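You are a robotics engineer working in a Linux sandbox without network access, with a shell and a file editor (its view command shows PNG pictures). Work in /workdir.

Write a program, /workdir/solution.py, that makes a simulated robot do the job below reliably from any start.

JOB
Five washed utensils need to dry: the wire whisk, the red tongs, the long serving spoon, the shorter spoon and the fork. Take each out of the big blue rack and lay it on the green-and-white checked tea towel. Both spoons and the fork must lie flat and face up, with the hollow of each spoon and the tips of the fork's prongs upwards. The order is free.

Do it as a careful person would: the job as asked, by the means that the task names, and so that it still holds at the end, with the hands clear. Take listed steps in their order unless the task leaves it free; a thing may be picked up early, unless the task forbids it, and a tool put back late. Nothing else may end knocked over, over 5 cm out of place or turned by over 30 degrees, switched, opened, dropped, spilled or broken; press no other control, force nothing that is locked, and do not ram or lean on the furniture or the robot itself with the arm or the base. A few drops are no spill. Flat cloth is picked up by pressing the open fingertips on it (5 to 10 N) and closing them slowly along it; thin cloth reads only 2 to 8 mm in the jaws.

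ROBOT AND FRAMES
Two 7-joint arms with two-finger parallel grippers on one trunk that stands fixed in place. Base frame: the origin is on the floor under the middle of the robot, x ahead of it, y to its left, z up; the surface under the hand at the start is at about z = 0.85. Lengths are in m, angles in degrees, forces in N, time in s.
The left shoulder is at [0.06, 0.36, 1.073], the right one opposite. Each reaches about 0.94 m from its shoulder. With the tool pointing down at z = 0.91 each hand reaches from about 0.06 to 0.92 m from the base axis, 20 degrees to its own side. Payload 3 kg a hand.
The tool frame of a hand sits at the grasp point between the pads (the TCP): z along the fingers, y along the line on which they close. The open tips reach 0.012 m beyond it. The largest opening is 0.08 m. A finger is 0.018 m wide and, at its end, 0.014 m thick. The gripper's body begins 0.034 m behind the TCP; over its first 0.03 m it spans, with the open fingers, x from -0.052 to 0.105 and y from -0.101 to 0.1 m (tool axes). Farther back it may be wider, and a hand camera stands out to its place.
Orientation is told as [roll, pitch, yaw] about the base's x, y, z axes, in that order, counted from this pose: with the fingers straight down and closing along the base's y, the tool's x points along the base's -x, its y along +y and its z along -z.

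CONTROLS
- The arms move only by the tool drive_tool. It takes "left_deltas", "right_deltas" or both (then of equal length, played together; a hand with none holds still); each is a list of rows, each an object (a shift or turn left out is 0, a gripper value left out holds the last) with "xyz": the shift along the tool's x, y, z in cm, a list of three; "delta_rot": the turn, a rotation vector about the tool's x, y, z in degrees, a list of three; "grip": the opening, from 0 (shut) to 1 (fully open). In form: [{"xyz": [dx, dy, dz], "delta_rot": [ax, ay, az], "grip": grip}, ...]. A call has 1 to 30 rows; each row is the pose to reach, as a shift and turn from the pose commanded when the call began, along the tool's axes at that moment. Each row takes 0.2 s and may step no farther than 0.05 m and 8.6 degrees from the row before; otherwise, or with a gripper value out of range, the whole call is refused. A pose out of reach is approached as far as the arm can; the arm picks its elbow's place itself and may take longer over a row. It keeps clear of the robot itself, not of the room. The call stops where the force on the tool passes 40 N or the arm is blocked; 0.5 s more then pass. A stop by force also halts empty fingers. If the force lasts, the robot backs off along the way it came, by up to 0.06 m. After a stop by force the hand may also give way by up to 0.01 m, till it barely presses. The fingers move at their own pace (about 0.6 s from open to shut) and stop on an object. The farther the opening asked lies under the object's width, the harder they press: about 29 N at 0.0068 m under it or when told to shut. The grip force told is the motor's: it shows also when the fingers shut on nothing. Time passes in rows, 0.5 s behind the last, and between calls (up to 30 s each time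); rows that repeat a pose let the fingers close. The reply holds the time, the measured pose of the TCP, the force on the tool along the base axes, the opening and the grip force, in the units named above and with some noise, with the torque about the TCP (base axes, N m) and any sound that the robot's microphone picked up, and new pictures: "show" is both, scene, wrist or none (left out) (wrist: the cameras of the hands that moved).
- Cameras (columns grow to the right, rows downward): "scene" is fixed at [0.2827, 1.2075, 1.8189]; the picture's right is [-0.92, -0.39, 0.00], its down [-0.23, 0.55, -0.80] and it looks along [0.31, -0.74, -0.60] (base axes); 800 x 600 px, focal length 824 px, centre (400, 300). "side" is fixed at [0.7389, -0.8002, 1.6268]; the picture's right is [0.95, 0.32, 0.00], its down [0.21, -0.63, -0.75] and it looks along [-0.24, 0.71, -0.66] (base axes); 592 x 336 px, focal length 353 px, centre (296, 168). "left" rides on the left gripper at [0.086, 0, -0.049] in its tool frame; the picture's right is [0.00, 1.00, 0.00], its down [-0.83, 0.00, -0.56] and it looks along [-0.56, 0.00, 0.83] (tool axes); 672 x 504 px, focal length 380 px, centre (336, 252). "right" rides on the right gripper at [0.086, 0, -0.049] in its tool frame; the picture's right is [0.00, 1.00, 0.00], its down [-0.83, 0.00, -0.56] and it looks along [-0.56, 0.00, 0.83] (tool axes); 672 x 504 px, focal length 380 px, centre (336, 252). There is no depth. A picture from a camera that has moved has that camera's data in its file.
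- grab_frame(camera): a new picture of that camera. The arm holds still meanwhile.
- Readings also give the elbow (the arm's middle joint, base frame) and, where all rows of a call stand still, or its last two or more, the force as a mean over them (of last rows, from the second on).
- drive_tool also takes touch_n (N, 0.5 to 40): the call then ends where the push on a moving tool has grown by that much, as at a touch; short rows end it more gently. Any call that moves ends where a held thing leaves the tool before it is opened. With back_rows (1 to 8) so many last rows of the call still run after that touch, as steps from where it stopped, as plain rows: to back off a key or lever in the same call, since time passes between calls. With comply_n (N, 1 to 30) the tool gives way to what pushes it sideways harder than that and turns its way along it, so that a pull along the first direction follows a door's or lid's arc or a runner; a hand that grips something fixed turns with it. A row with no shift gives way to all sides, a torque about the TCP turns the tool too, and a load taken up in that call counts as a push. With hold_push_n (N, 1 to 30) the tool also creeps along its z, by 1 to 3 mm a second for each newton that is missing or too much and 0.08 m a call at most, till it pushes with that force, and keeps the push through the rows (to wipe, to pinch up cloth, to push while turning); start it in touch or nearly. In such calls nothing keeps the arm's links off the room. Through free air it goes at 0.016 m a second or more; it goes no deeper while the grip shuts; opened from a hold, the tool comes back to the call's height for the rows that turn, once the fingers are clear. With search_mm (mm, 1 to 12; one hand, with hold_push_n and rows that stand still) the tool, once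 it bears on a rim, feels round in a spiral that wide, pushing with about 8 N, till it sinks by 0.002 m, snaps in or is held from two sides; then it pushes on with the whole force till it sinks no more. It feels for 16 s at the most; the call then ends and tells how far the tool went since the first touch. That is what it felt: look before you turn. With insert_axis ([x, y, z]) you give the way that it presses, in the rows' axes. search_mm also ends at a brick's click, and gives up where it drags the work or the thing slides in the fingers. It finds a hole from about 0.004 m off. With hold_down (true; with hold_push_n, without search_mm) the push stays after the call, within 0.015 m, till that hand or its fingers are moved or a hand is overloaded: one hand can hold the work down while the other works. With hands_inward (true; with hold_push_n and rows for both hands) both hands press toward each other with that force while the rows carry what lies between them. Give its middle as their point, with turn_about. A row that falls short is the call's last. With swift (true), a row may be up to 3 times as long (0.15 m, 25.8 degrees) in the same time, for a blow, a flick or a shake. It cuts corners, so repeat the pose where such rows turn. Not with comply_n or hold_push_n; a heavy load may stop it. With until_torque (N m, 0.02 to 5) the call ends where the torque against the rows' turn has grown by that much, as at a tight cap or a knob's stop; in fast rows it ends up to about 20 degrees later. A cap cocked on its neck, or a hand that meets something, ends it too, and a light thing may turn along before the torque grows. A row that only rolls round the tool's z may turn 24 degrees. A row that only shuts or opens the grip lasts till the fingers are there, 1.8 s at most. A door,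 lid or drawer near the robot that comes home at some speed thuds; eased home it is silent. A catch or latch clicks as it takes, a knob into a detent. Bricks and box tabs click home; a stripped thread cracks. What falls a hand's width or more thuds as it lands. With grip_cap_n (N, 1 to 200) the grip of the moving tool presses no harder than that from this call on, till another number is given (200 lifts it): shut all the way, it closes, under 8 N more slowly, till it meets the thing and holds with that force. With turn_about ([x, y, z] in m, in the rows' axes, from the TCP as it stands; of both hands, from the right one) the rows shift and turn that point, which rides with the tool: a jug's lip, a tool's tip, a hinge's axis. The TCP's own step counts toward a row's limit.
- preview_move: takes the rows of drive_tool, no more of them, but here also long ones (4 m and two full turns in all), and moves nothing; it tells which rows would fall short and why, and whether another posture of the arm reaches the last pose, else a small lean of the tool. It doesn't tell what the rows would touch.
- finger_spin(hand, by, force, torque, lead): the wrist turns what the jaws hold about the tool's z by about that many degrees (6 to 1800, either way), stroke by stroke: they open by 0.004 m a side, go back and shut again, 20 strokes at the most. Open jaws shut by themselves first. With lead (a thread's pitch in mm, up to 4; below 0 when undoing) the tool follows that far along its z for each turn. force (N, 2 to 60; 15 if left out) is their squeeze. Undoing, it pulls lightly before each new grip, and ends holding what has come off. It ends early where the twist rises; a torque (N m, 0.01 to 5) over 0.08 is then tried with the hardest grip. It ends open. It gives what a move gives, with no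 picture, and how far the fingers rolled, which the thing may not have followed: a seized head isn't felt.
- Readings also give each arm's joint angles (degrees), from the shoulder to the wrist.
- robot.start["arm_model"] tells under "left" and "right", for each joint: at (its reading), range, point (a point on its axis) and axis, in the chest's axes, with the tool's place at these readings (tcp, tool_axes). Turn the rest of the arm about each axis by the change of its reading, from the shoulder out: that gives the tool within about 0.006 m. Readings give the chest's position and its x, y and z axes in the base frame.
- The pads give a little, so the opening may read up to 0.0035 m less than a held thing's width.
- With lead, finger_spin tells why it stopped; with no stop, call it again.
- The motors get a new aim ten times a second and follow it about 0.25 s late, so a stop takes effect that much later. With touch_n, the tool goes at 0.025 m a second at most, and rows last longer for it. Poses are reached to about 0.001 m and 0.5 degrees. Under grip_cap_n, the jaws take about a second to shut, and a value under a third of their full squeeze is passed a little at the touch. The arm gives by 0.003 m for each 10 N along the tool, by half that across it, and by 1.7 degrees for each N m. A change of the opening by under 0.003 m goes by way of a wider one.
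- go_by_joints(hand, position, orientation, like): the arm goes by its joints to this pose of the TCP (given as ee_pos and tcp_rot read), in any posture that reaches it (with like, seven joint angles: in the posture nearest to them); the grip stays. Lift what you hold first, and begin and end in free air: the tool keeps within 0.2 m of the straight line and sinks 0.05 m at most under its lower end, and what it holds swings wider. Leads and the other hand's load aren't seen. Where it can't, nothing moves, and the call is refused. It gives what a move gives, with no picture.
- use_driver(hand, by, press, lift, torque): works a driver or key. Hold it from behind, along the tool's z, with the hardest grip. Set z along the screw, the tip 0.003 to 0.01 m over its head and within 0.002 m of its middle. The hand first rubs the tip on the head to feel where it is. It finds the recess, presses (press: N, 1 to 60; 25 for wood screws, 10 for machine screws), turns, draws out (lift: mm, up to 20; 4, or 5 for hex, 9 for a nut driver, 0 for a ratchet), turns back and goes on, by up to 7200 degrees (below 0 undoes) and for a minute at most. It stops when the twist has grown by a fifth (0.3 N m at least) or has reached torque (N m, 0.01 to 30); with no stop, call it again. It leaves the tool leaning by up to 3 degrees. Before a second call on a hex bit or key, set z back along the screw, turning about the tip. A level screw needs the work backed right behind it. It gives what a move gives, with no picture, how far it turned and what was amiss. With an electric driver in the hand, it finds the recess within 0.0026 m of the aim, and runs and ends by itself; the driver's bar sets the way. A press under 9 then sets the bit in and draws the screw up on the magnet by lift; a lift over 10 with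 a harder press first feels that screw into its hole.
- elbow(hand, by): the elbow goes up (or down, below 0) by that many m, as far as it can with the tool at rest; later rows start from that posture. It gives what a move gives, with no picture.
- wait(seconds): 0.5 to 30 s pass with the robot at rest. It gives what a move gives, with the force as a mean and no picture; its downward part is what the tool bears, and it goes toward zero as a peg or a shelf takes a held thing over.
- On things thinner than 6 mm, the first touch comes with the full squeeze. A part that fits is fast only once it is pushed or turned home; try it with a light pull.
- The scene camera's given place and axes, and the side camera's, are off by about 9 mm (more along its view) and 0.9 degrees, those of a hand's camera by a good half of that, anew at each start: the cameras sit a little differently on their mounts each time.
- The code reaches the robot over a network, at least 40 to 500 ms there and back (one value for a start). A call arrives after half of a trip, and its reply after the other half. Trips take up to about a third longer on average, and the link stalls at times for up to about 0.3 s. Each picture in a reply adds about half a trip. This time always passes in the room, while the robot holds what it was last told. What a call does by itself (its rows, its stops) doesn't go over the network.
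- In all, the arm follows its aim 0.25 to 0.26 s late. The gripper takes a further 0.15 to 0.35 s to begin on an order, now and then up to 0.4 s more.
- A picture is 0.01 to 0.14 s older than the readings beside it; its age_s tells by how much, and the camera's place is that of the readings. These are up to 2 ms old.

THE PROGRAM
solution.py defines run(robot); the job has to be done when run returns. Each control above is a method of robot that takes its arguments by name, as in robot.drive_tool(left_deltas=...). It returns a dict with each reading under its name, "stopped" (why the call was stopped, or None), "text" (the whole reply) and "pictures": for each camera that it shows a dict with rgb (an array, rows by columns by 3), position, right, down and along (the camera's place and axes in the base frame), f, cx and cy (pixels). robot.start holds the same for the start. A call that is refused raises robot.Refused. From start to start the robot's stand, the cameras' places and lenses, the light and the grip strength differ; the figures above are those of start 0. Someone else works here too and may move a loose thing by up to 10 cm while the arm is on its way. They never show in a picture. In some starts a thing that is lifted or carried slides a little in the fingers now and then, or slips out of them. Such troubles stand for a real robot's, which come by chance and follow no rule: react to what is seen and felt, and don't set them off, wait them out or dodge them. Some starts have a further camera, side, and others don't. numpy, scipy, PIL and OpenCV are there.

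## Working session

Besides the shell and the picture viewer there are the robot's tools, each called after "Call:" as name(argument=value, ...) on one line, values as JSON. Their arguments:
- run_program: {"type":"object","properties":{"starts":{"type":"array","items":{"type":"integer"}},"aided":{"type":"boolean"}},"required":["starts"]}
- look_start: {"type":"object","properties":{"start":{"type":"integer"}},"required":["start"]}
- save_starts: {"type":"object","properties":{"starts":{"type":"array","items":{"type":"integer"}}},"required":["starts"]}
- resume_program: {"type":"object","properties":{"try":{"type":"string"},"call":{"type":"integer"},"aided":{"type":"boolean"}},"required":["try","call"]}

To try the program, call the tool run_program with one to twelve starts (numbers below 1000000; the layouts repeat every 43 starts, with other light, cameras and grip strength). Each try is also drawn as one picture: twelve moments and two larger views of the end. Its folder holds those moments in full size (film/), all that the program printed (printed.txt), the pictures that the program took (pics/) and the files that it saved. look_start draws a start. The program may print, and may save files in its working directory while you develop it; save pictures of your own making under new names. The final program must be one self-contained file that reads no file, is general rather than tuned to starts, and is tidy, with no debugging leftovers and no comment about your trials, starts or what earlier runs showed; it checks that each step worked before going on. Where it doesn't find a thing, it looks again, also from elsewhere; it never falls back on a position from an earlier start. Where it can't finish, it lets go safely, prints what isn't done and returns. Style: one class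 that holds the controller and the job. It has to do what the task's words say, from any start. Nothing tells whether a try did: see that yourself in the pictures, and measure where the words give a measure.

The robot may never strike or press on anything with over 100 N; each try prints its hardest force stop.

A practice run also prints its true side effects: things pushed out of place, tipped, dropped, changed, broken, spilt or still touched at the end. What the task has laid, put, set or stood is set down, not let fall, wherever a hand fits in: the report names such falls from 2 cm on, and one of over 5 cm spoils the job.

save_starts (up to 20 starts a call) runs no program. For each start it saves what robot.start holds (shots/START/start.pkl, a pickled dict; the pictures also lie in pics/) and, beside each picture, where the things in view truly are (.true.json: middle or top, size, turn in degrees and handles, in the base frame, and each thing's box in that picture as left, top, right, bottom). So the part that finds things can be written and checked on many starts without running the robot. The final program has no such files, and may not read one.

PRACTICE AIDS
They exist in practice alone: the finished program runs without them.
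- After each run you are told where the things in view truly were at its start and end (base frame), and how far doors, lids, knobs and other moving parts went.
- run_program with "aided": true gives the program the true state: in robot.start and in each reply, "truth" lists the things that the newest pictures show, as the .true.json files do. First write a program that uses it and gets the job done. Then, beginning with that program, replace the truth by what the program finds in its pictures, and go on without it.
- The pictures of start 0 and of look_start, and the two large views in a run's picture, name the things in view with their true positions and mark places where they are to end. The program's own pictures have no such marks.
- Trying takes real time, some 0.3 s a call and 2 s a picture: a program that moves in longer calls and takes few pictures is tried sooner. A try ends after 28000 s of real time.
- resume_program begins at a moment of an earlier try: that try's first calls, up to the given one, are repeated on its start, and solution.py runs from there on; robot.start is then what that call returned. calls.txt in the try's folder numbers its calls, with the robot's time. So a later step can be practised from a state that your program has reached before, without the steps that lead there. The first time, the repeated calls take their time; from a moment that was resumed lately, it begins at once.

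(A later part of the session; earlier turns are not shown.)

```bash
cd /workdir; sed -n 1,420p dev/main.py
```

```text
"""Takes five washed utensils out of the blue rack and lays them on the checked tea towel."""
import contextlib
import functools
import itertools

import cv2
import numpy as np
from scipy.optimize import least_squares
from scipy.spatial.transform import Rotation

# ---- The robot (lengths in m, angles in degrees) ----
TOOL_DOWN = np.diag([-1.0, 1.0, -1.0])
SHOULDER = {"left": np.array([0.06, 0.36, 1.073]), "right": np.array([0.06, -0.36, 1.073])}
ELBOW = 3  # its place among an arm's joints
WRIST_REACH = 0.713
CAMERA_ON_TOOL = np.array([0.086, 0.0, -0.049])
GAZE = np.radians(27.0)  # from the tool's z to the middle of what the fingers leave in view
MAX_OPENING = 0.08
FINGERTIP = 0.012
EMPTY = 0.0008  # jaws that read less hold nothing
ON_EDGE = 0.0035  # and jaws that read less hold a handle that stands on its edge
COUNTER_Z = 0.85
TRAVEL_Z = 1.02
CARRY_Z = 1.15  # a utensil clears the rack's rim from here even if it swings down in the fingers
LEAN = 15.0  # the hand holds things at this pitch, which extends its reach and its camera's view
REST = {"left": np.array([0.35, 0.55, 1.25]), "right": np.array([0.42, -0.4, 1.2])}
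MEETING = np.array([0.52, 0.0, 1.15])  # where one hand passes a thing to the other

# ---- The things ----
RED, GREEN, BLUE = range(3)
RACK_FLOOR_Z = COUNTER_Z + 0.013
RACK_RIM_Z = COUNTER_Z + 0.102
RACK_HALF_SIZE = 0.25
RACK_WALL = 0.012
CLOTH_Z = COUNTER_Z + 0.004
# A utensil's pose is (x, y, z, yaw, pitch, roll) of the point under its middle, with x towards its head.
# Its shape is made of strands of oval sections: (x, y, z, half width, half height) in mm and how solid it is there.
# The spoons come last, so that nothing that is laid later can rock them.
SHAPES = {
    "tongs": [[(-108, 9 * side, 15, 2.5, 10, 1), (31, 24 * side, 15, 2.5, 9, 1), (35, 24.5 * side, 15, 2, 8, -1),
               (72, 28 * side, 15, 2, 8, -1), (78, 29 * side, 15, 3, 10, 1), (108, 31.5 * side, 15, 3, 15, 1),
               (129, 33 * side, 15, 2, 6, 1)] for side in (-1, 1)] + [[(-138, 0, 15, 6, 6, 1), (-120, 0, 15, 9, 12, 1)]],
    "whisk": [[(-134, 0, 11, 10, 10, 1), (-24, 0, 17, 10.5, 10.5, 1), (-16, 0, 17, 5, 5, 1), (20, 0, 20, 11, 11, 0.7),
               (60, 0, 23, 21, 21, 0.4), (100, 0, 26, 27, 27, 0.3), (125, 0, 28, 22, 22, 0.3), (143, 0, 29, 6, 6, 0.3)]],
    "fork": [[(-96, 0, 2, 3, 1, 1), (-90, 0, 2, 5, 1, 1), (-75, 0, 2, 4.7, 1, 1), (-20, 0, 9, 3.6, 1, 1),
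              (5, 0, 11, 2.8, 1, 1), (15, 0, 11, 2.5, 1, 1), (25, 0, 9, 6.5, 1, 1), (35, 0, 7, 11, 1, 1),
              (48, 0, 3, 12, 1, 1), (52, 0, 2, 12, 1, 0.5), (62, 0, 1, 12, 1, 0.5), (80, 0, 7, 12, 1, 0.5),
              (97, 0, 20, 11, 1, 0.4)]],
    "serving spoon": [[(-134, 0, 2, 3, 1, 1), (-125, 0, 2, 8.3, 1, 1), (-100, 0, 2.5, 8, 1, 1), (-20, 0, 14, 6, 1, 1),
                       (32, 0, 21, 4.2, 1, 1), (53, 0, 19.5, 5, 1, 1), (60, 0, 19, 15, 2, 1), (72, 0, 18, 24, 3, 1),
                       (94, 0, 16, 28.5, 3, 1), (112, 0, 15, 24, 3, 1), (126, 0, 14, 14, 2, 1), (134, 0, 14, 3, 1, 1)]],
    "spoon": [[(-94, 0, 2, 3, 1, 1), (-88, 0, 2, 6, 1, 1), (-70, 0, 2, 5.7, 1, 1), (-10, 0, 12.5, 3.8, 1, 1),
               (20, 0, 17, 2.8, 1, 1), (34, 0, 16, 3.5, 1, 1), (40, 0, 15, 11, 1, 1), (50, 0, 13, 17, 2, 1),
               (64, 0, 12, 19.5, 2, 1), (78, 0, 11, 17, 2, 1), (88, 0, 11, 11, 1, 1), (94, 0, 11, 3, 1, 1)]],
}
GRIP_AT = {"tongs": -0.005, "whisk": -0.045, "fork": -0.008, "serving spoon": 0.012, "spoon": 0.0}
GRIP_AT_FACE_DOWN = {"fork": 0.05, "serving spoon": -0.045, "spoon": -0.045}  # where they then arch off the ground
HELD_WIDTH = {"tongs": (0.008, 0.024), "whisk": (0.015, 0.025), "fork": (ON_EDGE, 0.026),
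              "serving spoon": (ON_EDGE, 0.017), "spoon": (ON_EDGE, 0.013)}
NEEDS_LEVEL = {"tongs": 0.1, "whisk": 0.3, "fork": 0.7, "serving spoon": 1.0, "spoon": 1.0}
RESTING_ROLLS = {"tongs": (0,), "whisk": (0,), "fork": (0, 180, 90, -90), "serving spoon": (0, 180), "spoon": (0, 180)}
FACE_UP = ("fork", "serving spoon", "spoon")
ROCKED_TILT = 8.0  # a spoon that seems to lean more is patted flat
MAX_TILT = 16.0  # and what seems to lean more than this is laid anew
MAX_TRIES = 10
SEEN = 0.42  # the least agreement between a shape and the pictures that counts as seeing it
CONFIRMED = 0.46  # the least that a closer look has to give
SURE = 0.58  # the agreement that needs no closer look


def rotation(angles):
    """The tool's axes for (yaw, pitch, roll)."""
    return Rotation.from_euler("ZYX", angles, degrees=True).as_matrix() @ TOOL_DOWN


def heading(yaw):
    """The level unit vector at this yaw."""
    return np.array([np.cos(np.radians(yaw)), np.sin(np.radians(yaw)), 0.0])


def wrap(angle, low=-180.0, period=360.0):
    return (angle - low) % period + low


def azimuth(hand, position):
    return np.degrees(np.arctan2(position[1] - SHOULDER[hand][1], position[0] - SHOULDER[hand][0]))


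def wrist_yaw(hand, position, yaw):
    """The same yaw, counted as the wrist joint reaches it at this position."""
    return wrap(yaw, azimuth(hand, position) + (-135.0 if hand == "right" else -225.0))


def stretch(hand, position, angles):
    """The distance from the shoulder to the wrist that a tool pose needs."""
    axis = rotation(angles)[:, 2]
    arm = position - 0.207 * axis - SHOULDER[hand]
    return np.hypot(np.linalg.norm(np.cross(arm, axis)) - 0.088, arm @ axis)


def in_reach(hand, position, angles):
    """The position, drawn towards the shoulder till the arm reaches it with ease."""
    position = np.array(position)
    while stretch(hand, position, angles) > WRIST_REACH - 0.015 and position[0] > 0.2:
        position -= 0.005 * heading(azimuth(hand, position))
    return position


def viewing_pose(target, eye, yaw):
    """The tool pose at which a hand camera at `eye` has `target` in the middle of its free view."""
    ray = (target - eye) / np.linalg.norm(target - eye)
    roll = np.arcsin(ray @ heading(yaw + 90) / np.cos(GAZE))
    pitch = np.arctan2(np.tan(GAZE), np.cos(roll)) - np.arctan2(ray @ heading(yaw), -ray[2])
    angles = np.array([yaw, np.degrees(pitch), np.degrees(roll)])
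    return eye - rotation(angles) @ CAMERA_ON_TOOL, angles


# ---- Pictures ----
def remount(view, mount):
    """The view with its camera shifted and turned by `mount`, given in the camera's axes."""
    return dict(view, position=view["position"] + mount[:3] @ view["axes"],
                axes=Rotation.from_rotvec(mount[3:]).as_matrix() @ view["axes"])


def project(view, points):
    local = (points - view["position"]) @ view["axes"].T
    return local[..., :2] / np.maximum(local[..., 2:], 1e-3) * view["f"] + view["centre"]


def sample(view, image, points):
    """The values of an image of this view at points in the room; NaN outside of it."""
    pixels = project(view, points).astype(np.float32)
    return cv2.remap(image, pixels, None, cv2.INTER_LINEAR, borderValue=(np.nan,) * 4)


def plane(centre, yaw, half_size, cell):
    """A level grid of points whose first index runs along `yaw`."""
    along, across = (np.arange(-round(half / cell), round(half / cell) + 1) * cell for half in half_size)
    return centre + along[:, None, None] * heading(yaw) + across[None, :, None] * heading(yaw + 90)


def make_view(picture):
    """A picture as white-balanced logarithms of its colours, with its camera's data."""
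    colour = np.log(picture["rgb"].astype(np.float32) + 12.0)
    grey = colour[(np.ptp(colour, axis=2) < 0.18) & (colour[..., 1] > 4.0) & (colour[..., 1] < 5.5)]
    return {"colour": colour - (np.median(grey - grey[:, 1:2], axis=0) if len(grey) else 0.0),
            "position": np.array(picture["position"]),
            "axes": np.array([picture["right"], picture["down"], picture["along"]]),
            "f": picture["f"], "centre": np.array([picture["cx"], picture["cy"]]) - 0.5}


def tint(colour, channel):
    """How far one colour channel exceeds both others."""
    return colour[..., channel] - np.maximum(colour[..., channel - 1], colour[..., channel - 2])


def largest_patch(mask, gap):
    """The largest region of a mask once gaps of so many cells are closed."""
    mask = cv2.morphologyEx(mask.astype(np.uint8), cv2.MORPH_OPEN, np.ones((3, 3)))
    mask = cv2.morphologyEx(np.pad(mask, gap), cv2.MORPH_CLOSE, np.ones((gap, gap)))[gap:-gap, gap:-gap]
    count, labels, stats, _ = cv2.connectedComponentsWithStats(mask)
    return labels == 1 + np.argmax(stats[1:, cv2.CC_STAT_AREA]) if count > 1 else mask > 0


def texture(view, points):
    """The local contrast of the red channel, in which the towel's stripes are darkest."""
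    red = sample(view, np.ascontiguousarray(view["colour"][..., 0]), points)
    seen = np.isfinite(red)
    red = np.where(seen, red, np.nanmean(red))
    return cv2.GaussianBlur(red, (0, 0), 0.8) - cv2.GaussianBlur(red, (0, 0), 10), seen


def fit_mount(views, centre):
    """How the camera truly sits on the hand: the mount with which all rays to the towel's checks meet."""
    mount = np.zeros(6)
    grid = plane(centre, 0.0, (0.23, 0.27), 0.001)
    for _ in range(2):
        placed = [remount(view, mount) for view in views]
        images = [np.clip(128 + 200 * texture(view, grid)[0], 0, 255).astype(np.uint8) for view in placed]
        cloth = largest_patch(tint(sample(placed[0], placed[0]["colour"], grid), GREEN) > 0.12, 41)
        corners = cv2.goodFeaturesToTrack(images[0], 400, 0.03, 7, blockSize=7,
                                          mask=cv2.erode(cloth.astype(np.uint8), np.ones((9, 9))))
        rays, good = [], []
        for view, image in zip(placed, images):
            likeness = cv2.matchTemplate(image[30:-30, 30:-30], images[0][60:-60, 60:-60], cv2.TM_CCOEFF_NORMED)
            shift = np.float32(cv2.minMaxLoc(likeness)[3]) - 30
            flow = dict(winSize=(17, 17), maxLevel=1, flags=cv2.OPTFLOW_USE_INITIAL_FLOW)
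            there, found, error = cv2.calcOpticalFlowPyrLK(images[0], image, corners, corners + shift, **flow)
            back = cv2.calcOpticalFlowPyrLK(image, images[0], there, there - shift, **flow)[0]
            good.append(((found > 0) & (error < 14) & (np.linalg.norm(back - corners, axis=2) < 0.5))[:, 0])
            ray = (grid[0, 0] + np.pad(there[:, 0, ::-1], ((0, 0), (0, 1))) * 0.001 - view["position"]) @ view["axes"].T
            rays.append(ray / np.linalg.norm(ray, axis=1, keepdims=True))
        shared = np.sum(good, axis=0) >= 3
        rays, good = np.array(rays)[:, shared], np.array(good)[:, shared]

        def misses(trial):
            moved = [remount(view, trial) for view in views]
            eyes = np.array([view["position"] for view in moved])
            ways = rays @ np.array([view["axes"] for view in moved])
            aside = (np.eye(3) - ways[..., :, None] * ways[..., None, :]) * good[..., None, None]
            spots = np.linalg.solve(aside.sum(0), np.einsum("vpij,vj->pi", aside, eyes)[..., None])[..., 0]
            return np.append(np.einsum("vpij,vpj->vpi", aside, spots - eyes[:, None])[good] / 0.0004, trial / 0.005)

        mount = least_squares(misses, mount, loss="soft_l1", f_scale=0.5, x_scale=0.005).x
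    return mount


# ---- The towel and the rack ----
def outline(views, grid, channel):
    """The rectangle (middle, yaw, half sizes) round the largest green or blue patch on a 2 mm grid, or None."""
    least, gap = {GREEN: (0.05, 23), BLUE: (0.16, 9)}[channel]
    tints = np.array([tint(sample(view, cv2.blur(view["colour"], (3, 3)), grid), channel) for view in views])
    patch = grid[largest_patch((tints > least).sum(axis=0) > 0.5 * np.isfinite(tints).sum(axis=0), gap)]
    if len(patch) * 0.002 ** 2 < 0.025:
        return None
    middle, size, yaw = cv2.minAreaRect(patch[:, :2].astype(np.float32))
    if size[0] > size[1]:
        size, yaw = size[::-1], yaw + 90
    return np.array([*middle, np.median(patch[:, 2])]), wrap(yaw, -90, 180), np.array(size) / 2 + 0.001


def relief(views, centre, yaw, half_size):
    """A 4 mm grid of points on the towel, each at the height where the views agree on its pattern."""
    grid = plane(centre, yaw, half_size, 0.001)
    heights = COUNTER_Z + np.arange(-0.004, 0.047, 0.002)
    discord = []
    for height in heights:
        grid[..., 2] = height
        contrast, seen = map(np.array, zip(*(texture(view, grid) for view in views)))
        count, contrast = seen.sum(axis=0, dtype=np.float32), seen * contrast
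        energy = (contrast ** 2).sum(axis=0)
        shared, whole = (cv2.GaussianBlur(image, (0, 0), 4)[::4, ::4]
                         for image in (contrast.sum(axis=0) ** 2 - energy, (count - 1) * energy))
        discord.append(1 - shared / (whole + 0.02) + height - heights[0])
    weight = (np.min(discord, axis=0) / discord) ** 12
    grid = grid[::4, ::4].copy()
    grid[..., 2] = cv2.medianBlur(np.float32(np.tensordot(heights, weight, 1) / weight.sum(axis=0)), 3)
    return grid


def within(rectangle, points):
    """How far points lie inside a rectangle."""
    middle, yaw, half_size = rectangle
    return (half_size - np.abs((points - middle) @ np.array([heading(yaw), heading(yaw + 90)]).T)).min(axis=-1)


def walls(rack):
    """Points on both faces of the rack's walls."""
    middle, yaw, half_size = rack
    line = np.linspace(-1, 1, 51)
    square = np.vstack([np.column_stack([line, 0 * line + side])[:, ::order] for side in (-1, 1) for order in (-1, 1)])
    axes = np.array([heading(yaw), heading(yaw + 90)])
    return np.vstack([middle + square * (half_size - inset) @ axes - [0, 0, depth]
                      for inset in (0, RACK_WALL) for depth in (0, 0.02, 0.04)])


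# ---- The utensils ----
@functools.cache
def sections(name):
    """The utensil's sections at close steps, in m."""
    rows = []
    for strand in map(np.array, SHAPES[name]):
        along = np.arange(strand[0, 0], strand[-1, 0], 2.5)
        rows.append(np.column_stack([np.interp(along, strand[:, 0], column) for column in strand.T]))
    return np.vstack(rows) * ([0.001] * 5 + [1])


def half_width(name, along):
    strand = np.array(SHAPES[name][0]) / 1000
    return np.interp(along, strand[:, 0], np.abs(strand[:, 1]) + strand[:, 3])


def frame(pose):
    return Rotation.from_euler("ZYX", pose[..., 3:], degrees=True).as_matrix()


def spine(name, pose):
    """The middles of the utensil's sections in the room."""
    return pose[:3] + sections(name)[:, :3] @ frame(pose).T


def skin(name, pose):
    """Points on the utensil's sides and top."""
    shape, middles, side = sections(name), spine(name, pose), heading(pose[3] + 90)
    return np.vstack([middles + shape[:, 3:4] * side, middles - shape[:, 3:4] * side, middles + shape[:, 4:5] * [0, 0, 1]])


def distance_to(name, pose, points):
    """How far points lie outside the utensil's outline, seen from above."""
    along, aside = ((points - pose[:3]) @ heading(pose[3] + turn) for turn in (0, 90))
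    ends = sections(name)[:, 0]
    return np.maximum(np.abs(aside) - half_width(name, along), np.maximum(ends.min() - along, along - ends.max()))


def handle_at(name, pose, along):
    """The middle of the utensil's section so far from its middle."""
    return spine(name, pose)[np.abs(sections(name)[:, 0] - along) < 0.002].mean(axis=0)


def tilt(pose):
    return np.degrees(np.arccos(np.clip(frame(pose)[2, 2], -1, 1)))


def is_face_down(name, pose):
    return name in FACE_UP and tilt(pose) > 125


def resting_poses(name, pose, ground):
    """The poses in which the utensil could rest at this place, face up first."""
    shape, pitches, poses = sections(name), np.arange(-15.0, 15.0), []
    for roll in RESTING_ROLLS[name]:
        up = frame(np.array([0, 0, 0, 0, 0, roll]))[2]
        underside = shape[:, :3] @ up - shape[:, 3:5] @ np.abs(up[1:])
        lifts = np.max(np.outer(np.tan(np.radians(pitches)), shape[:, 0]) - underside, axis=1)
        lift, pitch = (lifts.min(), pitches[np.argmin(lifts)]) if roll else (0.0, 0.0)
        rest = np.array([0, 0, ground + lift, pose[3], pitch, roll])
        rest[:2] = (handle_at(name, pose, 0.0) - handle_at(name, rest, 0.0))[:2]
        poses.append(rest)
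    return poses


def propped(name, pose):
    """The two poses in which one end of the resting utensil is raised onto something."""
    return [pose + [0, 0, sections(name)[:, 0].max() * np.sin(np.radians(18)), 0, pitch, 0] for pitch in (-18, 18)]


def features(view, name):
    """The view's colours, how like the utensil each pixel is (red for the tongs, else colourless), and its fine lines."""
    colour = view["colour"]
    if name == "tongs":
        alike = tint(colour, RED) / 0.3 - 0.5
    else:
        green = colour[..., 1] - (colour[..., 0] + colour[..., 2]) / 2
        alike = 1.15 - np.maximum(np.maximum(tint(colour, BLUE) / 0.3, green / 0.1), tint(colour, RED) / 0.5)
    lines = np.maximum(*(cv2.morphologyEx(np.nan_to_num(colour[..., 1]), kind, np.ones((3, 3)))
                         for kind in (cv2.MORPH_TOPHAT, cv2.MORPH_BLACKHAT)))
    lines = cv2.GaussianBlur(lines, (0, 0), 1.5) ** 2
    return np.dstack([colour, np.clip(alike, 0, 1), lines / (lines + 0.0064)]).astype(np.float32)


def unbroken(alike, window):
    """The likeness, much lessened where the rack's bars or the towel's stripes cross within the window."""
    alike = np.nan_to_num(alike, nan=1.0)
    return 0.25 * alike + 0.75 * cv2.morphologyEx(alike, cv2.MORPH_OPEN, np.ones(window))


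def agreement(view, image, shape, poses, band):
    """For each pose and section, how well the image shows the section's two edges and what lies between them."""
    axes = frame(poses)
    middle = poses[:, None, :3] + shape[:, :3] @ axes.transpose(0, 2, 1)
    normal = np.cross(axes[:, None, :, 0], middle - view["position"])
    normal /= np.linalg.norm(normal, axis=2, keepdims=True)
    extent = np.linalg.norm(normal @ axes[:, :, 1:] * shape[:, 3:5], axis=2, keepdims=True)
    centre = project(view, middle)
    rim = project(view, middle + normal * extent) - centre
    pixel = 1 / np.maximum(np.linalg.norm(rim, axis=2, keepdims=True), 0.1)
    inner, outer, far = np.maximum(1 - band * pixel, 0), 1 + band * pixel, 1 + 5 * pixel
    spots = np.array([centre + share * rim for share in (-outer, -inner, 0, inner, outer, -far, far)], np.float32)
    values = cv2.remap(image, spots.reshape(-1, len(shape), 2), None, cv2.INTER_LINEAR, borderValue=(np.nan,) * 4)
    values[..., 3] = unbroken(values[..., 3], (1, 13))
    values = values.reshape(len(spots), len(poses), len(shape), -1)
    step = np.linalg.norm(values[[0, 4], ..., :3] - values[[1, 3], ..., :3], axis=3)
    contrast = values[1:4, ..., 3].mean(axis=0) - values[[0, 4], ..., 3].mean(axis=0)
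    wires = values[1:4, ..., 4].mean(axis=0) - values[5:, ..., 4].mean(axis=0)
    marks = 0.5 * (step / (step + 0.3)).mean(axis=0) + contrast * shape[:, 5] + 2.5 * wires * (1 - np.abs(shape[:, 5]))
    return np.where(np.isnan(values[2, ..., 0]), np.nan, marks)


def refine(views, name, pose, spread):
    """The pose near this one that agrees best with the views, and its agreement.

    `spread` tells how far to search: along, across and up, then in yaw, pitch and roll."""
    shape = sections(name)
    weight = np.tile(np.where(shape[:, 3] > 0.011, 2 * shape[:, 5], 1.0), len(views))
    images = [features(view, name) for view in views]
    random = np.random.default_rng(0)
    spread, axes = np.array(spread), np.array([heading(pose[3]), heading(pose[3] + 90), [0, 0, 1]])
    for band in (5, 4, 3, 2.5, 2, 2, 1.5, 1.5, 1.5, 1.5, 1.5, 1.5):
        steps = np.vstack([np.zeros(6), random.normal(size=(160, 6)) * spread])
        poses = pose + np.hstack([steps[:, :3] @ axes, steps[:, 3:]])
        marks = np.hstack([agreement(view, image, shape, poses, band) for view, image in zip(views, images)])
        scores = np.nan_to_num(marks) @ weight / (np.isfinite(marks) @ weight + 5)
        best = np.argsort(-scores)[:10]
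        pose = poses[best[:4]].mean(axis=0)
        spread = 0.55 * spread + 0.45 * steps[best].std(axis=0)
    return poses[best[0]], scores[best[0]]


def stencils(name, cell):
    """The utensil from above, as weights for the likeness and for the edges of an image."""
    shape = sections(name)
    outside = np.abs(np.arange(-22, 23) * cell - shape[:, 1:2]) - shape[:, 3:4]
    zones = np.array([outside < 0, (outside > 0.001) & (outside < 0.007), np.abs(outside) < 0.0015], np.float32)
    body, surround, rim = zones / np.maximum(zones.sum(axis=2, keepdims=True), 1)
    rows = np.abs(np.arange(-75, 76)[:, None] * cell - shape[:, 0]) / cell
    share = np.maximum(1 - rows, 0) / len(shape)
    return np.float32(share @ ((body - surround) * shape[:, 5:])), np.float32(share @ rim)


def guesses(view, name, region, count=6):
    """Rough poses at which the utensil may lie in a rectangle, from one view."""
    cell, centre = 0.002, region[0]
    body, rim = stencils(name, cell)
    image = features(dict(view, colour=cv2.GaussianBlur(view["colour"], (0, 0), 0.6)), name)
    peaks = []
    for yaw in range(0, 180, 3):
        grid = plane(centre + [0, 0, 0.01], yaw, np.max(region[2]) * 1.1 + np.array([0.13, 0.044]), cell)
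        flat = sample(view, image, grid)
        inside = np.isfinite(flat[..., 3]) & (within(region, grid) > 0)
        step = np.nan_to_num(np.linalg.norm(np.gradient(flat[..., :3], axis=1), axis=2))
        alike = np.where(inside, unbroken(flat[..., 3], (17, 1)), np.float32(0.3))
        for turn, way in ((0, 1), (180, -1)):
            score = (cv2.matchTemplate(alike, body[::way].copy(), cv2.TM_CCORR)
                     + 0.5 * cv2.matchTemplate(inside * step / (step + 0.15), rim[::way].copy(), cv2.TM_CCORR))
            for _ in range(3):
                row, column = np.unravel_index(np.argmax(score), score.shape)
                peaks.append((score[row, column], [*grid[row + 75, column + 22, :2], centre[2], yaw + turn, 0, 0]))
                score[max(row - 50, 0):row + 50, max(column - 8, 0):column + 8] = -1
    chosen = []
    for _, pose in sorted(peaks, reverse=True):
```

```bash
cd /workdir; sed -n 420,760p dev/main.py
```

```text
    for _, pose in sorted(peaks, reverse=True):
        if len(chosen) < count and not any(abs(wrap(pose[3] - other[3])) < 20 and distance_to(name, other, pose[:3]) < 0.015
                                           for other in chosen):
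            chosen.append(np.array(pose))
    return chosen


def cheapest(costs, clash):
    """One option from each list of costs, with the least sum; clash(i, j) adds a cost to each pair of options."""
    choices, totals = np.zeros((1, 0), int), np.zeros(1)
    for later, cost in enumerate(costs):
        sums = totals[:, None] + cost + sum(clash(earlier, later)[choices[:, earlier]] for earlier in range(later))
        kept = np.argsort(sums, axis=None)[:20000]
        choices, totals = np.column_stack([choices[kept // len(cost)], kept % len(cost)]), sums.flat[kept]
    return choices[0]


def search(views, names, region, spread, known, rack):
    """Pose and agreement of those of these utensils that the views show in a rectangle, away from known places."""
    def same(name, pose, other, other_pose):
        return np.mean(distance_to(other, other_pose, spine(name, pose)) < 0.003) > 0.45

    def doubt(name, pose):
        """The shadow at the foot of the rack's wall looks rather like a handle."""
        return 0.12 * (np.abs(within(rack, spine(name, pose))).max() < 0.04)

    options = []
    for name in names:
        telling = views if name == "fork" else views[:1]  # on its edge, the fork hardly shows from above
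        fits = [refine(views, name, pose, spread) for view in telling for rough in guesses(view, name, region)
                for pose in resting_poses(name, rough, region[0][2])]
        options.append([(pose, score - doubt(name, pose)) for pose, score in fits
                        if not any(same(name, pose, *item) for item in known)] + [(None, SEEN)])

    def clash(first, second):
        return np.array([[a is not None and b is not None
                          and (same(names[first], a, names[second], b) or same(names[second], b, names[first], a))
                          for b, _ in options[second]] for a, _ in options[first]], float)

    choice = cheapest([np.array([-score for _, score in fits]) for fits in options], clash)
    return {name: fits[index] for name, fits, index in zip(names, options, choice) if fits[index][0] is not None}


# ---- Room for the hand ----
def clearance(position, angles, opening, obstacles):
    """The least distance to these points from the hand's body and, given an opening, from its jaws."""
    local = (obstacles - position) @ rotation(angles)
    boxes = [[(-0.052, -0.101, -0.2), (0.105, 0.101, -0.034)]]
    if opening is not None:
        boxes.append([(-0.009, -opening / 2 - 0.016, -0.034), (0.009, opening / 2 + 0.016, FINGERTIP)])
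    return min(np.maximum(low - local, local - high).max(axis=1).min() for low, high in np.array(boxes))


def tip_depth(pitch):
    """From the TCP down to the lowest edge of the fingertips."""
    return FINGERTIP * np.cos(np.radians(pitch)) + 0.009 * np.sin(np.radians(abs(pitch)))


def hand_pose(pose, along, facing):
    """The tool pose that grips a lying utensil so far from its middle; the camera is over its head if facing > 0."""
    position = pose[:3] + along * heading(pose[3]) + [0, 0, tip_depth(LEAN) + 0.001]
    return position, np.array([pose[3] + 90 + 90 * facing, LEAN, 0.0])


def reachable(position, angles):
    """Whether the right hand reaches this pose."""
    wrist = position - 0.207 * rotation(angles)[:, 2]
    return (-115 < wrist_yaw("right", wrist, angles[0]) - azimuth("right", wrist) < 205
            and stretch("right", position, angles) < WRIST_REACH)


def release_opening(name):
    return 2 * half_width(name, GRIP_AT[name]) + 0.012


class DryingJob:
    """Moves the arms, looks, and takes the utensils over one by one."""

    def __init__(self, robot):
        self.robot = robot
        self.state = robot.start
        self.aim = {hand: self.pose(hand) for hand in REST}  # the pose that each hand was last told
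        self.stopped = None  # why the robot stopped the last move, if it did
        self.twisted = dict.fromkeys(REST, False)  # whether an arm's posture has kept it from a pose
        self.mount = np.zeros(6)
        self.rack = self.towel = self.surface = None
        self.spots = {}  # for each utensil, the places on the towel where it could be laid
        self.poses = {}  # where each utensil was last seen
        self.false_leads = []  # (name, pose) where a closer look showed nothing
        self.lifted = set()  # those that have been in the hand
        self.laid = set()  # those that were set down on the towel when they last left the hand
        self.origin = None  # the tool pose at which the held utensil was gripped, or can else be put down

    # ---- Moving ----
    def pose(self, hand="right"):
        position = np.array(self.state[hand + "_ee_pos"])
        roll, pitch, yaw = self.state[hand + "_tcp_rot"]
        return position, np.array([wrist_yaw(hand, position, yaw), pitch, roll])

    def opening(self, hand="right"):
        return self.state[hand + "_gripper_width"]

    def holds(self, name, hand="right"):
        return HELD_WIDTH[name][0] < self.opening(hand) < HELD_WIDTH[name][1]

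    def settle(self):
        """Lets the arms come to rest, and goes on from where they are."""
        self.state = self.robot.wait(seconds=0.5)
        self.aim = {hand: self.pose(hand) for hand in REST}

    def move(self, position, angles=None, opening=None, step=0.045, hand="right", **options):
        """Drives the tool straight to a pose; tells whether it got there without a stop."""
        start, start_angles = self.aim[hand]
        position = np.asarray(position, float)
        angles = start_angles if angles is None else np.array([wrist_yaw(hand, position, angles[0]), *angles[1:]])
        count = int(max(np.linalg.norm(position - start) / step, np.abs(angles - start_angles).sum() / 8.4)) + 1
        for shares in np.array_split(np.arange(1, count + 1) / count, (count - 1) // 30 + 1):
            origin, axes = self.aim[hand][0], rotation(self.aim[hand][1])
            path = [(start + share * (position - start), start_angles + share * (angles - start_angles)) for share in shares]
            rows = [{"xyz": (100 * (point - origin) @ axes).tolist(),
                     "delta_rot": Rotation.from_matrix(axes.T @ rotation(turn)).as_rotvec(degrees=True).tolist()}
                    for point, turn in path]
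            if opening is not None:
                rows[0]["grip"] = min(opening / MAX_OPENING, 1.0)
            self.state = self.robot.drive_tool(**{hand + "_deltas": rows}, **options)
            self.aim[hand] = path[-1]
            self.stopped = self.state["stopped"]
            if self.stopped or self.miss(hand, *path[-1]) > 0.012:
                self.settle()
                if self.stopped or self.miss(hand, *path[-1]) > 0.008:
                    self.twisted[hand] |= not self.stopped and self.is_at_limit(hand)
                    return False
        return True

    def is_at_limit(self, hand):
        """Whether a joint of the shoulder or the wrist is at its end; for the elbow, no other posture would help."""
        ends = np.transpose(self.robot.start["arm_model"][hand]["range"])
        at_end = np.abs(ends - self.state[hand + "_joint angles"]).min(axis=0) < 3
        return at_end.any() and not at_end[ELBOW]

    def miss(self, hand, position, angles):
        """How far the tool is from a pose, with ten degrees counted like 17 mm."""
        here, turned = self.pose(hand)
        return np.linalg.norm(here - position) + 0.1 * Rotation.from_matrix(rotation(turned).T @ rotation(angles)).magnitude()

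    def move_to_height(self, height, hand="right", **options):
        return self.move([*self.aim[hand][0][:2], height], hand=hand, **options)

    def rise(self, hand="right"):
        """Lifts the hand above the rack's rim; a lost load stops the arm once, so it tries twice."""
        top = in_reach(hand, [*self.aim[hand][0][:2], TRAVEL_Z], self.aim[hand][1])
        return any(self.aim[hand][0][2] > TRAVEL_Z - 0.01 or self.move(top, step=0.03, hand=hand) for _ in range(2))

    def relax(self, position, angles, hand):
        """Takes the hand to high above a point by the arm's joints, into a posture far from their limits."""
        position = in_reach(hand, [*position[:2], max(position[2], CARRY_Z + 0.05)], angles)
        self.robot.elbow(hand=hand, by=0.4)
        self.move_to_height(position[2], hand)
        out = azimuth(hand, position)
        posture = [out, -20, 0, 120, 0, 80, out - wrist_yaw(hand, position, angles[0])]
        with contextlib.suppress(self.robot.Refused):
            self.robot.go_by_joints(hand=hand, position=position.tolist(), like=[float(angle) for angle in posture],
                                    orientation=[float(wrap(angle)) for angle in angles[::-1]])
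        self.twisted[hand] = False
        self.settle()

    def travel(self, position, angles, opening=None, hand="right"):
        """Goes to a pose, or to above it if it is lower than the way over the rack's rim."""
        above = in_reach(hand, [*position[:2], max(position[2], TRAVEL_Z)], angles)
        if not self.rise(hand) and self.stopped:
            return False
        arrived = not self.twisted[hand] and self.move(above, angles, opening, hand=hand)
        if self.twisted[hand]:
            self.relax(above, angles, hand)
            arrived = self.move(above, angles, opening, hand=hand)
        return arrived

    def set_fingers(self, opening, hand="right"):
        for _ in range(2):
            self.state = self.robot.drive_tool(**{hand + "_deltas": [{"grip": min(opening / MAX_OPENING, 1.0)}] * 2})
            if not self.state["stopped"]:
                return
            self.settle()

    def feel_down(self, lowest, force, hand="right"):
        """Lowers the tool slowly till it touches something; tells whether it did."""
        return not self.move_to_height(lowest, hand, step=0.001, touch_n=force)

    def release(self, opening, hand="right"):
        """Opens the fingers little by little and draws them up and away."""
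        for width in np.arange(opening, self.opening(hand) + 0.003, -0.012)[::-1]:
            self.set_fingers(width, hand)
        self.move_to_height(self.aim[hand][0][2] + 0.025, hand, step=0.008)
        self.rise(hand)

    def is_laden(self, hand):
        return self.state[hand + "_grip_force"] > 3 and self.opening(hand) > EMPTY

    def let_go(self, name=None):
        """Puts down whatever a hand still holds at a free place, and raises the hands."""
        for hand in REST:
            if self.is_laden(hand) and self.aim[hand][0][2] > RACK_RIM_Z:
                self.carry(*self.origin, hand)
                self.travel(*self.origin, hand=hand)
            on_edge = self.is_laden(hand) and self.opening(hand) < ON_EDGE
            if on_edge and self.rise(hand):  # set down leaning, it comes to lie on a face
                position, (yaw, _, _) = self.aim[hand]
                low, obstacles = np.array([*position[:2], RACK_FLOOR_Z + 0.025]), self.obstacles(name)
                self.move(position, max(((yaw, 0, roll) for roll in (-30, 30)),
                                        key=lambda angles: clearance(low, angles, None, obstacles)), hand=hand)
            if self.is_laden(hand):
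                self.move_to_height(COUNTER_Z, hand, step=0.003, touch_n=3)
                self.move_to_height(self.aim[hand][0][2] + 0.003, hand)
                self.release(self.opening(hand) + 0.02, hand)
            self.rise(hand)

    def park(self, hand):
        if np.linalg.norm(self.aim[hand][0] - REST[hand]) > 0.02:
            self.travel(REST[hand], (0, 0, 0), MAX_OPENING, hand)

    # ---- Looking ----
    def picture(self):
        """A new view from the right hand's camera, with the fingers blanked out."""
        self.settle()
        view = remount(make_view(self.robot.grab_frame(camera="right")["pictures"]["right"]), self.mount)
        position, angles = self.pose()
        slack = 0.002 if self.mount.any() else 0.012
        for side in (-1, 1):
            corners = [(x * (0.01 + slack), side * (self.opening() / 2 + y), z)
                       for x in (-1, 1) for z, outer in ((FINGERTIP + slack, 0.015), (-0.034, 0.032))
                       for y in (-slack, outer + slack)]
            pixels = project(view, position + np.array(corners) @ rotation(angles).T)
            cv2.fillConvexPoly(view["colour"], cv2.convexHull(pixels.astype(np.int32)), (np.nan,) * 3)
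        return view

    def look(self, target, offset, yaw):
        """A view of a point from this offset, or from as near to that as the arm reaches."""
        eye = target + offset
        for _ in range(4):
            position, angles = viewing_pose(target, eye, yaw)
            eye = eye + 0.7 * (in_reach("right", position, angles) - position)
        self.travel(*viewing_pose(target, eye, yaw), MAX_OPENING)
        return self.picture()

    def locate(self, what, height, channel):
        """Roughly where the large green or blue thing is; if the first pictures don't show it, looks along the counter."""
        views = [make_view(picture) for picture in self.robot.start["pictures"].values()]
        ahead = np.array([0.5, 0.0, height])
        for aside in (0.0, -0.35, 0.3, -0.65, None):
            found = [box for view in views if (box := outline([view], plane(ahead, 0, (0.5, 0.9), 0.002), channel))]
            if found:
                return max(found, key=lambda box: box[2].prod())[0]
            if aside is None:
                raise RuntimeError(f"the {what} is nowhere to be seen")
            views = [self.look(ahead + [0, aside, 0], np.array([-0.1, 0, 0.42]), 0.0)]

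    def map_towel(self, centre):
        """Looks at the towel from several sides, for the camera's mount and the towel's outline and folds."""
        out = azimuth("right", centre)
        stations = ((0, -0.04, 0.0, 0.0), (0, -0.14, 0.07, 0.04), (0, -0.14, -0.08, -0.04),
                    (70, -0.03, -0.08, 0.0), (140, -0.10, 0.06, 0.04), (140, 0.02, -0.04, -0.04))
        views = [self.look(centre + aim * heading(out + 90),
                           ahead * heading(out) + (aside - aim) * heading(out + 90) + [0, 0, 0.37], out + turn)
                 for turn, ahead, aside, aim in stations]
        if not self.mount.any():
            self.mount = fit_mount(views, centre)
            views = [remount(view, self.mount) for view in views]
        self.towel = outline(views, plane(centre, 0, (0.33, 0.33), 0.002), GREEN)
        if self.towel is None:
            raise RuntimeError("the towel's outline can't be made out")
        self.surface = relief(views, *self.towel[:2], self.towel[2] + [0.052, 0.028])
        middle, yaw, half_size = outline(views, cv2.resize(self.surface, None, fx=2, fy=2), GREEN) or self.towel
        self.towel = np.array([*middle[:2], CLOTH_Z]), yaw, half_size
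        self.spots = {}

    def view_rack(self, centre, turn=0.0):
        """Views into the rack from above and at a slant; they also give the rack's outline."""
        floor = np.array([*centre[:2], RACK_FLOOR_Z])
        views = [self.look(floor, [0, 0, 0.34] - 0.19 * heading(turn), turn),
                 self.look(floor, np.array([0, 0, 0.48]), 90 + turn)][::-1]
        rack = outline(views, plane(np.array([*centre[:2], RACK_RIM_Z]), 0, (0.36, 0.36), 0.002), BLUE)
        if rack is not None and np.abs(rack[2] - RACK_HALF_SIZE).max() < 0.012:
            self.rack = rack[0], rack[1], np.full(2, RACK_HALF_SIZE)
        return views

    def view_towel(self, turn=0.0):
        """Views of the towel and the counter round it, from above and at a slant."""
        centre, yaw, _ = self.towel
        return [self.look(centre, np.array([0, 0, 0.46]), yaw + 180 - turn),
                self.look(centre, [0, 0, 0.32] - 0.2 * heading(yaw + 90 - turn), yaw + 90 - turn)]

    def find_rack(self, centre):
        """Outlines the rack, and finds the utensils in it."""
        for turn in (0.0, 90.0, -90.0):
            views = self.view_rack(centre, turn)
            if self.rack is not None:
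                self.confirm(self.search_rack(views))
                return
            rough = outline(views, plane(centre, 0, (0.45, 0.45), 0.002), BLUE)
            centre = centre if rough is None else rough[0]
        raise RuntimeError("the rack's outline can't be made out")

    def missing(self):
        return [name for name in SHAPES if name not in self.poses]

    def search_in(self, views, region, spread):
        return search(views, self.missing(), region, spread, [*self.poses.items(), *self.false_leads], self.rack)

    def search_rack(self, views):
        floor = np.array([*self.rack[0][:2], RACK_FLOOR_Z]), self.rack[1], self.rack[2] - RACK_WALL
        return self.search_in(views, floor, (0.008, 0.002, 0.001, 2, 0.5, 0))

    def search_counter(self, views):
        return self.search_in(views, (*self.towel[:2], self.towel[2] + 0.08), (0.008, 0.003, 0.004, 2, 2, 5))

    def confirm(self, found):
        """Notes where utensils were found, after a closer look at those that are doubtful or may have turned over."""
        for name, (pose, score) in found.items():
            self.poses[name] = pose
            if score < SURE or name in self.lifted or tilt(pose) > MAX_TILT:
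                self.inspect(name)
            if name not in self.poses:
                self.false_leads.append((name, pose))

    def survey(self):
        """Finds the utensils whose place isn't known: in the rack, else on the counter, and then from elsewhere."""
        if self.missing():
            self.poses = {name: pose for name, pose in self.poses.items() if within(self.rack, pose[:3]) < 0}
        for turn, in_rack in itertools.product((0.0, 90.0), (True, False)):
            if self.missing():
                self.confirm(self.search_rack(self.view_rack(self.rack[0], turn)) if in_rack
                             else self.search_counter(self.view_towel(turn)))

    def still_there(self, name, view):
        """Tells whether the view shows the utensil where it was, and notes its exact pose; else forgets its place."""
        before = self.poses.pop(name)
        (pose, score), (_, shifted) = (refine([view], name, before, (along, 0.002, 0, 1, 0, 0)) for along in (0.003, 0.025))
        if (score > max(SEEN, shifted - 0.05) and abs((pose - before)[:3] @ heading(before[3] + 90)) < 0.006
                and abs(pose[3] - before[3]) < 4):
            self.poses[name] = pose
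        return name in self.poses
```

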